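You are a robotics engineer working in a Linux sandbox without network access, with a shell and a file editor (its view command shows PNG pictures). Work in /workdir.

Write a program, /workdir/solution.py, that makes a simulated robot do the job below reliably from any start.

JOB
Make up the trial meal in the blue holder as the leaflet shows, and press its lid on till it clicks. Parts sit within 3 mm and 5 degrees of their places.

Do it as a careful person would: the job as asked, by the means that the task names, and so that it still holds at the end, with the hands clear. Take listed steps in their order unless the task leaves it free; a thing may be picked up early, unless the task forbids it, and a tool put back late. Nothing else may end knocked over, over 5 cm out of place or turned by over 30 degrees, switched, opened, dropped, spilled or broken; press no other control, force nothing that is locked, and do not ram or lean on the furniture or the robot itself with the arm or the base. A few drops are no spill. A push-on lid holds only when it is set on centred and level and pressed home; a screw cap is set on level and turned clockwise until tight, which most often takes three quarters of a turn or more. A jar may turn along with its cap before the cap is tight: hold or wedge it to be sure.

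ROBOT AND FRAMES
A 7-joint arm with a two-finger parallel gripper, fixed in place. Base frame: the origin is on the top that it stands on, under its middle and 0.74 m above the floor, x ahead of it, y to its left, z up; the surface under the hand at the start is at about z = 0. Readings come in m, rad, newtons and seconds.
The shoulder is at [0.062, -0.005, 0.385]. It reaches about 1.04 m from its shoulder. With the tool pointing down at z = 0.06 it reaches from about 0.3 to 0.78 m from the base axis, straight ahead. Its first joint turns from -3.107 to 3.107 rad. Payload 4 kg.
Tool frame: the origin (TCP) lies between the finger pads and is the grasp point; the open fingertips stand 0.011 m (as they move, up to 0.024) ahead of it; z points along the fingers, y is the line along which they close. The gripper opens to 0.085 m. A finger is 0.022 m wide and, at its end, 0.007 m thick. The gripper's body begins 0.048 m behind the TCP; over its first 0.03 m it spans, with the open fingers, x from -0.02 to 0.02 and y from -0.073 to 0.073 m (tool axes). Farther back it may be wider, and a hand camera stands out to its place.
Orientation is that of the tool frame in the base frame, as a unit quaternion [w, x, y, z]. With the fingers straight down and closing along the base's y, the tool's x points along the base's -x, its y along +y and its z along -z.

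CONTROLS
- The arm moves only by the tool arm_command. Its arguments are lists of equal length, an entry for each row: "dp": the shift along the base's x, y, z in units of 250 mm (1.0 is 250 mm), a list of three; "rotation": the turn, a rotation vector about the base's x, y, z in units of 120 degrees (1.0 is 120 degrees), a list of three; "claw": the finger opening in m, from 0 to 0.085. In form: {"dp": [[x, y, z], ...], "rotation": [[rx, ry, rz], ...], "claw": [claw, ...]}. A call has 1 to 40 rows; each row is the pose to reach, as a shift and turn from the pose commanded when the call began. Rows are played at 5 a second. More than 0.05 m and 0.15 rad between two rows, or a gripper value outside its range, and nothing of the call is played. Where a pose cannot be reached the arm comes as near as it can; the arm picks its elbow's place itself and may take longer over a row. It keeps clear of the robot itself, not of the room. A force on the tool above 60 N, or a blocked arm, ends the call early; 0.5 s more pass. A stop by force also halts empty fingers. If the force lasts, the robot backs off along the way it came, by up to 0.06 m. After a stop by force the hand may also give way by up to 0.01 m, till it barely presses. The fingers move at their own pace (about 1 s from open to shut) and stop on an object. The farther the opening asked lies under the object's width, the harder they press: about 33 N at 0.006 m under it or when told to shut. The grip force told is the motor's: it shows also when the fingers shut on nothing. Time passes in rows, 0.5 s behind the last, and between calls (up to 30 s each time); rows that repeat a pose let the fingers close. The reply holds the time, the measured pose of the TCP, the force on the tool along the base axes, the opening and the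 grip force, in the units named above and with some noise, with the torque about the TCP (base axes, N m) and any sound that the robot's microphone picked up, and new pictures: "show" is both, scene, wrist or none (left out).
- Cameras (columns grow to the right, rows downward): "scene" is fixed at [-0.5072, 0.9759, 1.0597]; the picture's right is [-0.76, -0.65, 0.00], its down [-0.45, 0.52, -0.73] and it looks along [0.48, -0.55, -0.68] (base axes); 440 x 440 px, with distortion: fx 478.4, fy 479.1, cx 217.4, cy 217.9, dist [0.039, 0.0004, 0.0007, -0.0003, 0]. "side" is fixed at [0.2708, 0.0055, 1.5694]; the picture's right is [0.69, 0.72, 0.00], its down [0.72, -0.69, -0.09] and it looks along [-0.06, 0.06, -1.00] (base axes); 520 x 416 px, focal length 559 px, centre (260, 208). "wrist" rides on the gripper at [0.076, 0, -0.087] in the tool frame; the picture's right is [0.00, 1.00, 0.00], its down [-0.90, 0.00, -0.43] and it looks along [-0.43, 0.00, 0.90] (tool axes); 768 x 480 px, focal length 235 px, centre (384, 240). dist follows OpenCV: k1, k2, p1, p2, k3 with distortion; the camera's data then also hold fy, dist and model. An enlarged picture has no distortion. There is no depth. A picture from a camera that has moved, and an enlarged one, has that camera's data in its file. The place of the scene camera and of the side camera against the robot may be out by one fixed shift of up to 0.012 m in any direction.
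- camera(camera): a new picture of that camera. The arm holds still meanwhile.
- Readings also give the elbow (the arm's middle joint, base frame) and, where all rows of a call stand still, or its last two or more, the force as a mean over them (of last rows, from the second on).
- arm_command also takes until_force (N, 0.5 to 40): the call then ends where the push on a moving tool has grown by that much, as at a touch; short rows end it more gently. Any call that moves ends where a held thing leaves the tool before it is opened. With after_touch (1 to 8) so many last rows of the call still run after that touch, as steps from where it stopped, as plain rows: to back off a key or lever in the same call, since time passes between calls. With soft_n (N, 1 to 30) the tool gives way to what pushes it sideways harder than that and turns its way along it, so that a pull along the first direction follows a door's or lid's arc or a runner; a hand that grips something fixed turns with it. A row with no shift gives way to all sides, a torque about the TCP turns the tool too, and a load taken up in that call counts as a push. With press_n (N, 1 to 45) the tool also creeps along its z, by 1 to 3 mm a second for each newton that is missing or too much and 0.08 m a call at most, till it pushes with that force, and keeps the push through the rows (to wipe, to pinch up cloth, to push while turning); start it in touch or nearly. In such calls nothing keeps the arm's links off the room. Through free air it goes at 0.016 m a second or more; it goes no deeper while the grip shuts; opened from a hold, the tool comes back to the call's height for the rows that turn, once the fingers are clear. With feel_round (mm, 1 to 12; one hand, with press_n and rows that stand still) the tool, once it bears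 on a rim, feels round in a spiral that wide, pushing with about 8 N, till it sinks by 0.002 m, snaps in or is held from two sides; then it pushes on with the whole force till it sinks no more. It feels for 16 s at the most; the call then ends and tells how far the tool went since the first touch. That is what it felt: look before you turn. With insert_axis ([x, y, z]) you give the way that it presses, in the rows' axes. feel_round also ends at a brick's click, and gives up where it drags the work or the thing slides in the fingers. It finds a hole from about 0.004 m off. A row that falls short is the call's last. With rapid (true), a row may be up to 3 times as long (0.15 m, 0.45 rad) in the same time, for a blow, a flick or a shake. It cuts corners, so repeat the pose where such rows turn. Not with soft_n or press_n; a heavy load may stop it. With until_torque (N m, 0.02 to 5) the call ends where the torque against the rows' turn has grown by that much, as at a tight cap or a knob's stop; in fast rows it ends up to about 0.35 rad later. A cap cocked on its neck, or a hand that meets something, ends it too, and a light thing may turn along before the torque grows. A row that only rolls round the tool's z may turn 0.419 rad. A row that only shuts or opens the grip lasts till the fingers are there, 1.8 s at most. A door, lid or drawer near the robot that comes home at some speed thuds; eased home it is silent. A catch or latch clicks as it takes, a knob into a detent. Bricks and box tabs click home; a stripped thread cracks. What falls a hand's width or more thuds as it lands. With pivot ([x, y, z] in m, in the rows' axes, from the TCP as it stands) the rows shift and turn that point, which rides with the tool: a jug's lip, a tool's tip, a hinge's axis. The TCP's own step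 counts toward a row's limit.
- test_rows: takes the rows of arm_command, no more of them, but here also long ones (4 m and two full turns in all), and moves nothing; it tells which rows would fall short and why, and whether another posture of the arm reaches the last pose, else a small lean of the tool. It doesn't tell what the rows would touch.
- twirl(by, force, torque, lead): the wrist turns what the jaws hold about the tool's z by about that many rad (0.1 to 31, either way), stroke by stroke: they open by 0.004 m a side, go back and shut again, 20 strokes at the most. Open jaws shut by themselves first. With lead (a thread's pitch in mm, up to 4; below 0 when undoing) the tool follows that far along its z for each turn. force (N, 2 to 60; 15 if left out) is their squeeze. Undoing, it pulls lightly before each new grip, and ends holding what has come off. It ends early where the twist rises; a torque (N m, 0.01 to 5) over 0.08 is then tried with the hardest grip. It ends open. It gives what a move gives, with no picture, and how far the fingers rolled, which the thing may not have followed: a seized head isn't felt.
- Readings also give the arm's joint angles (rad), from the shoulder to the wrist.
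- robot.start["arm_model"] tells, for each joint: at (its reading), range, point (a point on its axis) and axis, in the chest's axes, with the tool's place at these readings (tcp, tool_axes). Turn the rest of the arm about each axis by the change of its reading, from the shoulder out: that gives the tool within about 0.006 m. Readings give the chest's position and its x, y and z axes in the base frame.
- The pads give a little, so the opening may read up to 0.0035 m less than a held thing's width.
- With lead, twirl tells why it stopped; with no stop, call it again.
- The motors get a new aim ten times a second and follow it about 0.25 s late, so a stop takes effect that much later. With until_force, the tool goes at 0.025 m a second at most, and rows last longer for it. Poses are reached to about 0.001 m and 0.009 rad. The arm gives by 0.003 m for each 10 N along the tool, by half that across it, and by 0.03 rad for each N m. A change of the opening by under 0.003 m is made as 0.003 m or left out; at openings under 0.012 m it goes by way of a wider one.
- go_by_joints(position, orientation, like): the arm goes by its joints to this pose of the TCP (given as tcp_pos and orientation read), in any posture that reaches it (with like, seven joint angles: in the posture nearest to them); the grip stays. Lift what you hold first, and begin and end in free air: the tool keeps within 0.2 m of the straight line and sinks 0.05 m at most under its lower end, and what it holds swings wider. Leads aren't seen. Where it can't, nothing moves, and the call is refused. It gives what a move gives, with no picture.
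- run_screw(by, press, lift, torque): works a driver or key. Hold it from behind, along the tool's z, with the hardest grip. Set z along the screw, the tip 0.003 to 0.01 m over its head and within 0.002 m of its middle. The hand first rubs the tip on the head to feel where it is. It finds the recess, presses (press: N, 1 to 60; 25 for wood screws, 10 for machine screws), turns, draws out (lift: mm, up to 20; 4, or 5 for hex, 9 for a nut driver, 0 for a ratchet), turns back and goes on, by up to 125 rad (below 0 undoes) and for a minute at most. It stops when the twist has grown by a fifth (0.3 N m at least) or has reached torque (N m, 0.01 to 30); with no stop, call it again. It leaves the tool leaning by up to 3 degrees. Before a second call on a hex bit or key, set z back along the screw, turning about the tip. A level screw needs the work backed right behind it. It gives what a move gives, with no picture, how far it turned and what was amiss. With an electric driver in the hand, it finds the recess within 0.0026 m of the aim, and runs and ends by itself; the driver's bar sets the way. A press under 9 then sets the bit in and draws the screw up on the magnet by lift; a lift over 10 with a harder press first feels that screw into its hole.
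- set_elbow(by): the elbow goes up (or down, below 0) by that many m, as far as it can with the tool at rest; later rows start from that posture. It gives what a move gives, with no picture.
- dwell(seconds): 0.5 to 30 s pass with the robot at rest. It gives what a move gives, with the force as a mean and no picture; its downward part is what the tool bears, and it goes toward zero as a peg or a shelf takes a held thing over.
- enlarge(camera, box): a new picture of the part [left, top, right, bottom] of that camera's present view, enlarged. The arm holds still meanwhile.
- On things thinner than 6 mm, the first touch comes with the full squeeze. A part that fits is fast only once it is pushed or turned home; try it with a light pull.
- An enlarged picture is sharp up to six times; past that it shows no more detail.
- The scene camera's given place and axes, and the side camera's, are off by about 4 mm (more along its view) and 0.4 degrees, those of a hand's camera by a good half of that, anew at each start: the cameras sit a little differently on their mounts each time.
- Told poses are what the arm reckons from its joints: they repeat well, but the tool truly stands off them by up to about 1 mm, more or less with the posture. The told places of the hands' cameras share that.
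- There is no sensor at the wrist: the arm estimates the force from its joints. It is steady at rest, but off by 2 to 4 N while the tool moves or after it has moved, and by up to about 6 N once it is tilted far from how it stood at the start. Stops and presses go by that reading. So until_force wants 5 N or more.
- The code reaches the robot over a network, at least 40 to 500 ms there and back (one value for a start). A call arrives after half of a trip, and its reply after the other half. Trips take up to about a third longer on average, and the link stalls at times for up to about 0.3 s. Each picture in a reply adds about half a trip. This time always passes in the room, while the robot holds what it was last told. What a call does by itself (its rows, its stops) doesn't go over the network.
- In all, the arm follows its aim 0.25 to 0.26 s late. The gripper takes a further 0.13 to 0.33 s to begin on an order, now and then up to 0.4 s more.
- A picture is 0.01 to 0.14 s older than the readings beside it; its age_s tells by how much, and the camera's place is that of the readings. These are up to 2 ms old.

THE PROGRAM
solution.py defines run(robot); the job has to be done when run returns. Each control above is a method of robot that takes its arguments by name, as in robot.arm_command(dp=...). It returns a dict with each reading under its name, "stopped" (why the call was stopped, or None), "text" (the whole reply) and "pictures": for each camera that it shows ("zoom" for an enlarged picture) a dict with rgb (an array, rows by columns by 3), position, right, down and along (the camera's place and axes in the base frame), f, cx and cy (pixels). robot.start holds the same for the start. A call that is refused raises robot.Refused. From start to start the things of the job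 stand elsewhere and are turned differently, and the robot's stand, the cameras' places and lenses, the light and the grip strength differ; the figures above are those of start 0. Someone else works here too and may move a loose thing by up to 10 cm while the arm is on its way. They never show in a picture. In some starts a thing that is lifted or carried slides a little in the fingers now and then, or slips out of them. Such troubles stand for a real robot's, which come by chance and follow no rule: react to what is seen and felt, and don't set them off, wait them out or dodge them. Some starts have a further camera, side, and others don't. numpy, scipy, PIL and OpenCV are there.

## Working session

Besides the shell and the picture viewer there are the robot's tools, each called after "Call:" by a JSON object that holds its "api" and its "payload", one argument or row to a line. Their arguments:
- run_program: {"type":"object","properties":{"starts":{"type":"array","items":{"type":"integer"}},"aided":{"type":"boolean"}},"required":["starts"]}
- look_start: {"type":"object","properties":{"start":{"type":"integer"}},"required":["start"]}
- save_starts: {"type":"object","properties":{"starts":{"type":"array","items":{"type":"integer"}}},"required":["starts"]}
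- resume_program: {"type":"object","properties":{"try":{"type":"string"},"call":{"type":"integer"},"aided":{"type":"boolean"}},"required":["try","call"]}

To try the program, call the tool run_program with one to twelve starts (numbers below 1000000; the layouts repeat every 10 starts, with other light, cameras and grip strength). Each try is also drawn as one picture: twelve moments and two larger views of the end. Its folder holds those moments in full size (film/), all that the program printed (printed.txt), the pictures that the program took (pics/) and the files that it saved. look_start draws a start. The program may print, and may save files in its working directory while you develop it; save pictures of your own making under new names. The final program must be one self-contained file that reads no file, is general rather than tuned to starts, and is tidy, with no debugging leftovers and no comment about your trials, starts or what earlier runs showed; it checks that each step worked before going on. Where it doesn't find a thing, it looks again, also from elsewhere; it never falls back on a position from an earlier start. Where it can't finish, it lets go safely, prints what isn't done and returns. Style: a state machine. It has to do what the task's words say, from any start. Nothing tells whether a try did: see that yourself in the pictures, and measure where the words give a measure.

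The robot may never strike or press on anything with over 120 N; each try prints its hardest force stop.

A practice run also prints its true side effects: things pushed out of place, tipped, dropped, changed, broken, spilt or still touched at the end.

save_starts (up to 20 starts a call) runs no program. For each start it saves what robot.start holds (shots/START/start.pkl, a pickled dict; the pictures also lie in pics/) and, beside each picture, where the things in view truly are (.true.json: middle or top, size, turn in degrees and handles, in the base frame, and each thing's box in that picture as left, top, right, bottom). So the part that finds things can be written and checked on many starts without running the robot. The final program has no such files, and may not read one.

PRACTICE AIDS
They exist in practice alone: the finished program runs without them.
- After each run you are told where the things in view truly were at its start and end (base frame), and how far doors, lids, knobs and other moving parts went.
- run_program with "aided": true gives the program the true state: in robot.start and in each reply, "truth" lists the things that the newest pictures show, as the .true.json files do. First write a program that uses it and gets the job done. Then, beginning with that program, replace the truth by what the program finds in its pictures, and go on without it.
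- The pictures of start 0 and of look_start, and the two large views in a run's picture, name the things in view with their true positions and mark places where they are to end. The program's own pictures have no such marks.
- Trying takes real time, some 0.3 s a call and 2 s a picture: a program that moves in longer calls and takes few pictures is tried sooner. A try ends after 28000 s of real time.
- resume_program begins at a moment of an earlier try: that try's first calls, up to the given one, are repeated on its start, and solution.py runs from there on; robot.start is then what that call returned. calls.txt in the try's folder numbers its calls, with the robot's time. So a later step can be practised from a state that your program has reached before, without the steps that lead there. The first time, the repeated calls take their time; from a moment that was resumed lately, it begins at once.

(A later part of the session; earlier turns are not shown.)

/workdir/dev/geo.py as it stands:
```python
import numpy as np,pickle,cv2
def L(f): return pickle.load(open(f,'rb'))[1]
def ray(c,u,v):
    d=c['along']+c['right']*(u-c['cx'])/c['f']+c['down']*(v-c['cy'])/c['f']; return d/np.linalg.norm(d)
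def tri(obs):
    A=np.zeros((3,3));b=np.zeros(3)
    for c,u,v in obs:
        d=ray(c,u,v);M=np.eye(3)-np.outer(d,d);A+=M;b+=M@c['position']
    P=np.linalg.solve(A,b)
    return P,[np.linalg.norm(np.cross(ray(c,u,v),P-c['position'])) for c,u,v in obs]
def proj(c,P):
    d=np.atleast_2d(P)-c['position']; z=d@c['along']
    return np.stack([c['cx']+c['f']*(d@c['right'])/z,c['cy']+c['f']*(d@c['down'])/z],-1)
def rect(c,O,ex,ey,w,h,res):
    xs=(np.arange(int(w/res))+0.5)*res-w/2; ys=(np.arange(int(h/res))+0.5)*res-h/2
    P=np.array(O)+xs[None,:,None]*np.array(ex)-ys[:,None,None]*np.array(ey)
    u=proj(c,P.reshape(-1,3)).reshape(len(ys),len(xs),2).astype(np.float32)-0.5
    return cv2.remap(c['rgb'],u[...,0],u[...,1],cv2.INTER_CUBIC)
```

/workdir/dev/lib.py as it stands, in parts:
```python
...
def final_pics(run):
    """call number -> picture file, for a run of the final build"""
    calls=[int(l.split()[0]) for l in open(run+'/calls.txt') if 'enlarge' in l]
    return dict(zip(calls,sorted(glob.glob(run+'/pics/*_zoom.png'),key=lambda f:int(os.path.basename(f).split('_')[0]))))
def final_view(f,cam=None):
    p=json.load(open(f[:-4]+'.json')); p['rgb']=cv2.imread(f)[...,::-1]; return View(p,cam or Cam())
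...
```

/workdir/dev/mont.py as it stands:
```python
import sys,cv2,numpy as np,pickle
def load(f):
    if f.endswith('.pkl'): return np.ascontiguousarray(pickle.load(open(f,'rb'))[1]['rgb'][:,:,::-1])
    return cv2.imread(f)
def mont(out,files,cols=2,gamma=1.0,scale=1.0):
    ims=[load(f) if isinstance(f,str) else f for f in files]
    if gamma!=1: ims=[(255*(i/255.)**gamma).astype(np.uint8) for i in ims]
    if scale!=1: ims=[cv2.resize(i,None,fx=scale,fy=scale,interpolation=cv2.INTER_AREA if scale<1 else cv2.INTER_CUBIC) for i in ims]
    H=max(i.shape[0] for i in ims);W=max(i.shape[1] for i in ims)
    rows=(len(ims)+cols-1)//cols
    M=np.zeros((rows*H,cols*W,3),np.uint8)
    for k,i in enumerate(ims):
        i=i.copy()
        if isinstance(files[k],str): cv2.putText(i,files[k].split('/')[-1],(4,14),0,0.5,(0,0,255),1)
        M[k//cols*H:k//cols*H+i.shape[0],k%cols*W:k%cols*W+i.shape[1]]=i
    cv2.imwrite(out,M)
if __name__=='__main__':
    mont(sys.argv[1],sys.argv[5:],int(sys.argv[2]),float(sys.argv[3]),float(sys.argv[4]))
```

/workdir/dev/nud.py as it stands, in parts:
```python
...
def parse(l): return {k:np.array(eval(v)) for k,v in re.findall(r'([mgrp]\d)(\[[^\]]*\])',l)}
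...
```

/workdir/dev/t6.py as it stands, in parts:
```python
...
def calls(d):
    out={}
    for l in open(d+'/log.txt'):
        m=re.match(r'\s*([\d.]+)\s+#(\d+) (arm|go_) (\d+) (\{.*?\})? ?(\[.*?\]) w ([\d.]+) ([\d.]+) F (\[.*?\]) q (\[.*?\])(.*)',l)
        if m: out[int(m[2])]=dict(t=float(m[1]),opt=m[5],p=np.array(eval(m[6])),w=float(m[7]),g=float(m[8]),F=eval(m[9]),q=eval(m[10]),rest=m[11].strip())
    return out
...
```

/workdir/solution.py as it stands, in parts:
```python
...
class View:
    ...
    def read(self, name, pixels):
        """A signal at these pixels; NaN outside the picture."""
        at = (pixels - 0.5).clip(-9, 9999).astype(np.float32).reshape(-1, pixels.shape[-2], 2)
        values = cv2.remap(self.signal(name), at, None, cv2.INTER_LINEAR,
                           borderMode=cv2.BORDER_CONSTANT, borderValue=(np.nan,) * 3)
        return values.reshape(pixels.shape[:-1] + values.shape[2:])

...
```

View /workdir/v/a.png

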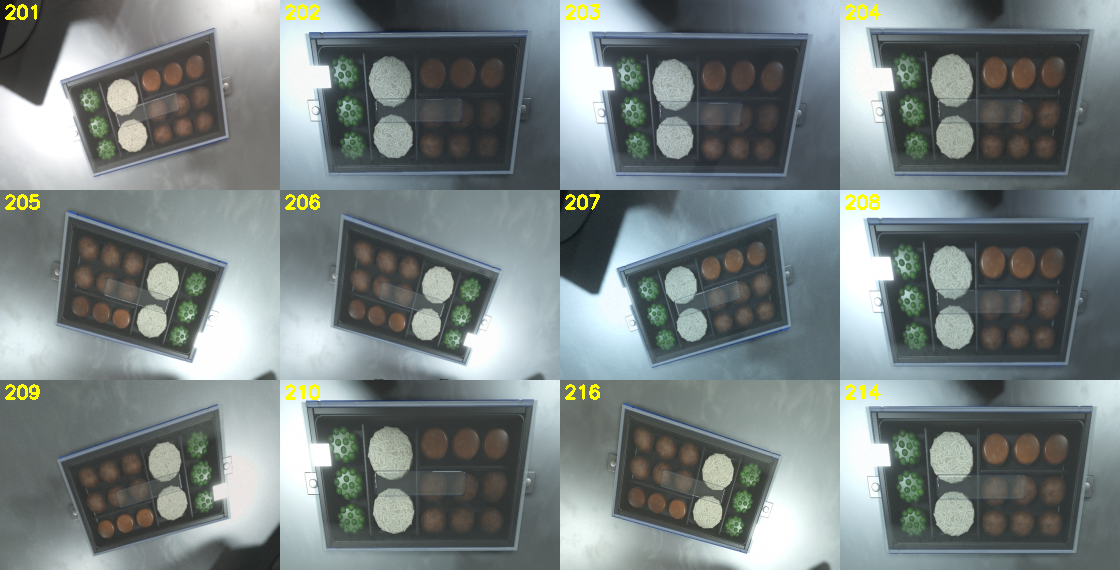

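```bash
cd /workdir/dev && python3 - <<'E'
from lib import *
for s in (208,210):
    run=f'/workdir/runs/071_start{s}'; P=final_pics(run); K=list(P); J={k:json.load(open(P[k][:-4]+'.json')) for k in K}
    hi=[i for i,k in enumerate(K) if J[k]['position'][2]>0.55]; C={int(l.split()[0]):l.split() for l in open(run+'/calls.txt')}
    for i in [i for i in hi if i-1 not in hi and i>0]:
        v=final_view(P[K[i-1]]); print(s,'last picture',K[i-1],v.tcp,' '.join(f"{n}:{C[n][1]}:{C[n][3][:3]}" for n in range(K[i-1],K[i]+1)))
E
grep -h -B2 "arm near" /workdir/runs/0[0-6]*/log.txt | grep " arm " | cut -c1-190 | tail -12
```

```text
208 last picture 192 [0.191 0.526 0.092] 192:398.2:enl 193:403.3:arm 194:405.5:arm 195:407.5:arm 196:408.7:arm 197:410.7:arm 198:414.9:arm 199:415.0:enl
208 last picture 264 [0.165 0.151 0.281] 264:555.0:enl 265:557.7:arm 266:560.8:arm 267:562.4:arm 268:563.2:arm 269:564.6:arm 270:565.4:arm 271:566.8:arm 272:567.5:arm 273:569.1:arm 274:570.5:arm 275:574.1:arm 276:575.8:arm 277:577.0:arm 278:578.8:arm 279:580.6:arm 280:581.8:arm 281:585.6:arm 282:585.7:enl
210 last picture 54 [0.201 0.429 0.091] 54:107.1:enl 55:108.7:arm 56:112.8:arm 57:112.9:enl
210 last picture 170 [0.163 0.201 0.231] 170:344.7:enl 171:346.0:arm 172:347.2:arm 173:350.2:arm 174:350.3:enl
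 853.0   #399 arm 6  [0.2095, 0.2105, 0.0931] w 0.0333 0.1 F [-0.3, 0.2, -0.3] q [0.9, 0.7, 0.22, 2.4, -1.07, 0.37, 0.08]   
 854.8   #400 arm 9  [0.1856, 0.1775, 0.195] w 0.0333 0.0 F [-0.1, -0.7, 0.8] q [1.33, 0.28, 0.62, 2.5, -0.51, 0.53, -0.39] stopped in row 6: the arm was blocked (arm near the robot's body);
 854.8 TROUBLE inspect stopped in row 6: the arm was blocked (arm near the robot's body); the commanded pose is now the measured one
 684.5   #324 arm 6  [0.2092, 0.2118, 0.093] w 0.0333 0.0 F [0.2, -0.5, 1.4] q [1.06, 0.72, 0.42, 2.4, -1.18, 0.48, 0.18]   
 686.8   #325 arm 8  [0.1882, 0.1827, 0.1979] w 0.0333 0.1 F [1.3, 0.1, -1.7] q [1.37, 0.3, 0.67, 2.47, -0.51, 0.57, -0.35] stopped in row 7: the arm was blocked (arm near the robot's body);
 686.8 TROUBLE inspect stopped in row 7: the arm was blocked (arm near the robot's body); the commanded pose is now the measured one
```

```bash
cd /workdir && cmp solution.py dev/final_070.py && python3 - <<'E'
import ast,re
s=open('solution.py').read(); t=ast.parse(s)
defs=[n.name for n in ast.walk(t) if isinstance(n,(ast.FunctionDef,ast.ClassDef))]
defs+=[x.id for n in t.body if isinstance(n,ast.Assign) for g in n.targets for x in ast.walk(g) if isinstance(x,ast.Name)]
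defs+=[a.asname or a.name for n in t.body if isinstance(n,(ast.Import,ast.ImportFrom)) for a in n.names]
print('unused:',[d for d in defs if len(re.findall(r'\b'+d+r'\b',s))<2 and not d.startswith('__')])
print('imports:',[ast.unparse(n) for n in t.body if isinstance(n,(ast.Import,ast.ImportFrom))])
E
grep -nE "open\(|pickle|imwrite|imread|np\.(save|load)|truth|TODO|debug" solution.py; grep -n "print(" solution.py | cut -c1-110
```

```text
unused: ['run']
imports: ['import itertools', 'from collections import Counter', 'from contextlib import suppress', 'from dataclasses import dataclass, field, replace', 'from functools import lru_cache', 'import cv2', 'import numpy as np', 'from scipy import ndimage', 'from scipy.optimize import linear_sum_assignment', 'from scipy.spatial.transform import Rotation']
1672:        print(f"looking for the {name}")
2084:        print(f"Not done: {'; '.join(undone)}." if undone else "The meal is made up and closed.")
2097:            print(f"{state.__name__}: {trouble}")
```

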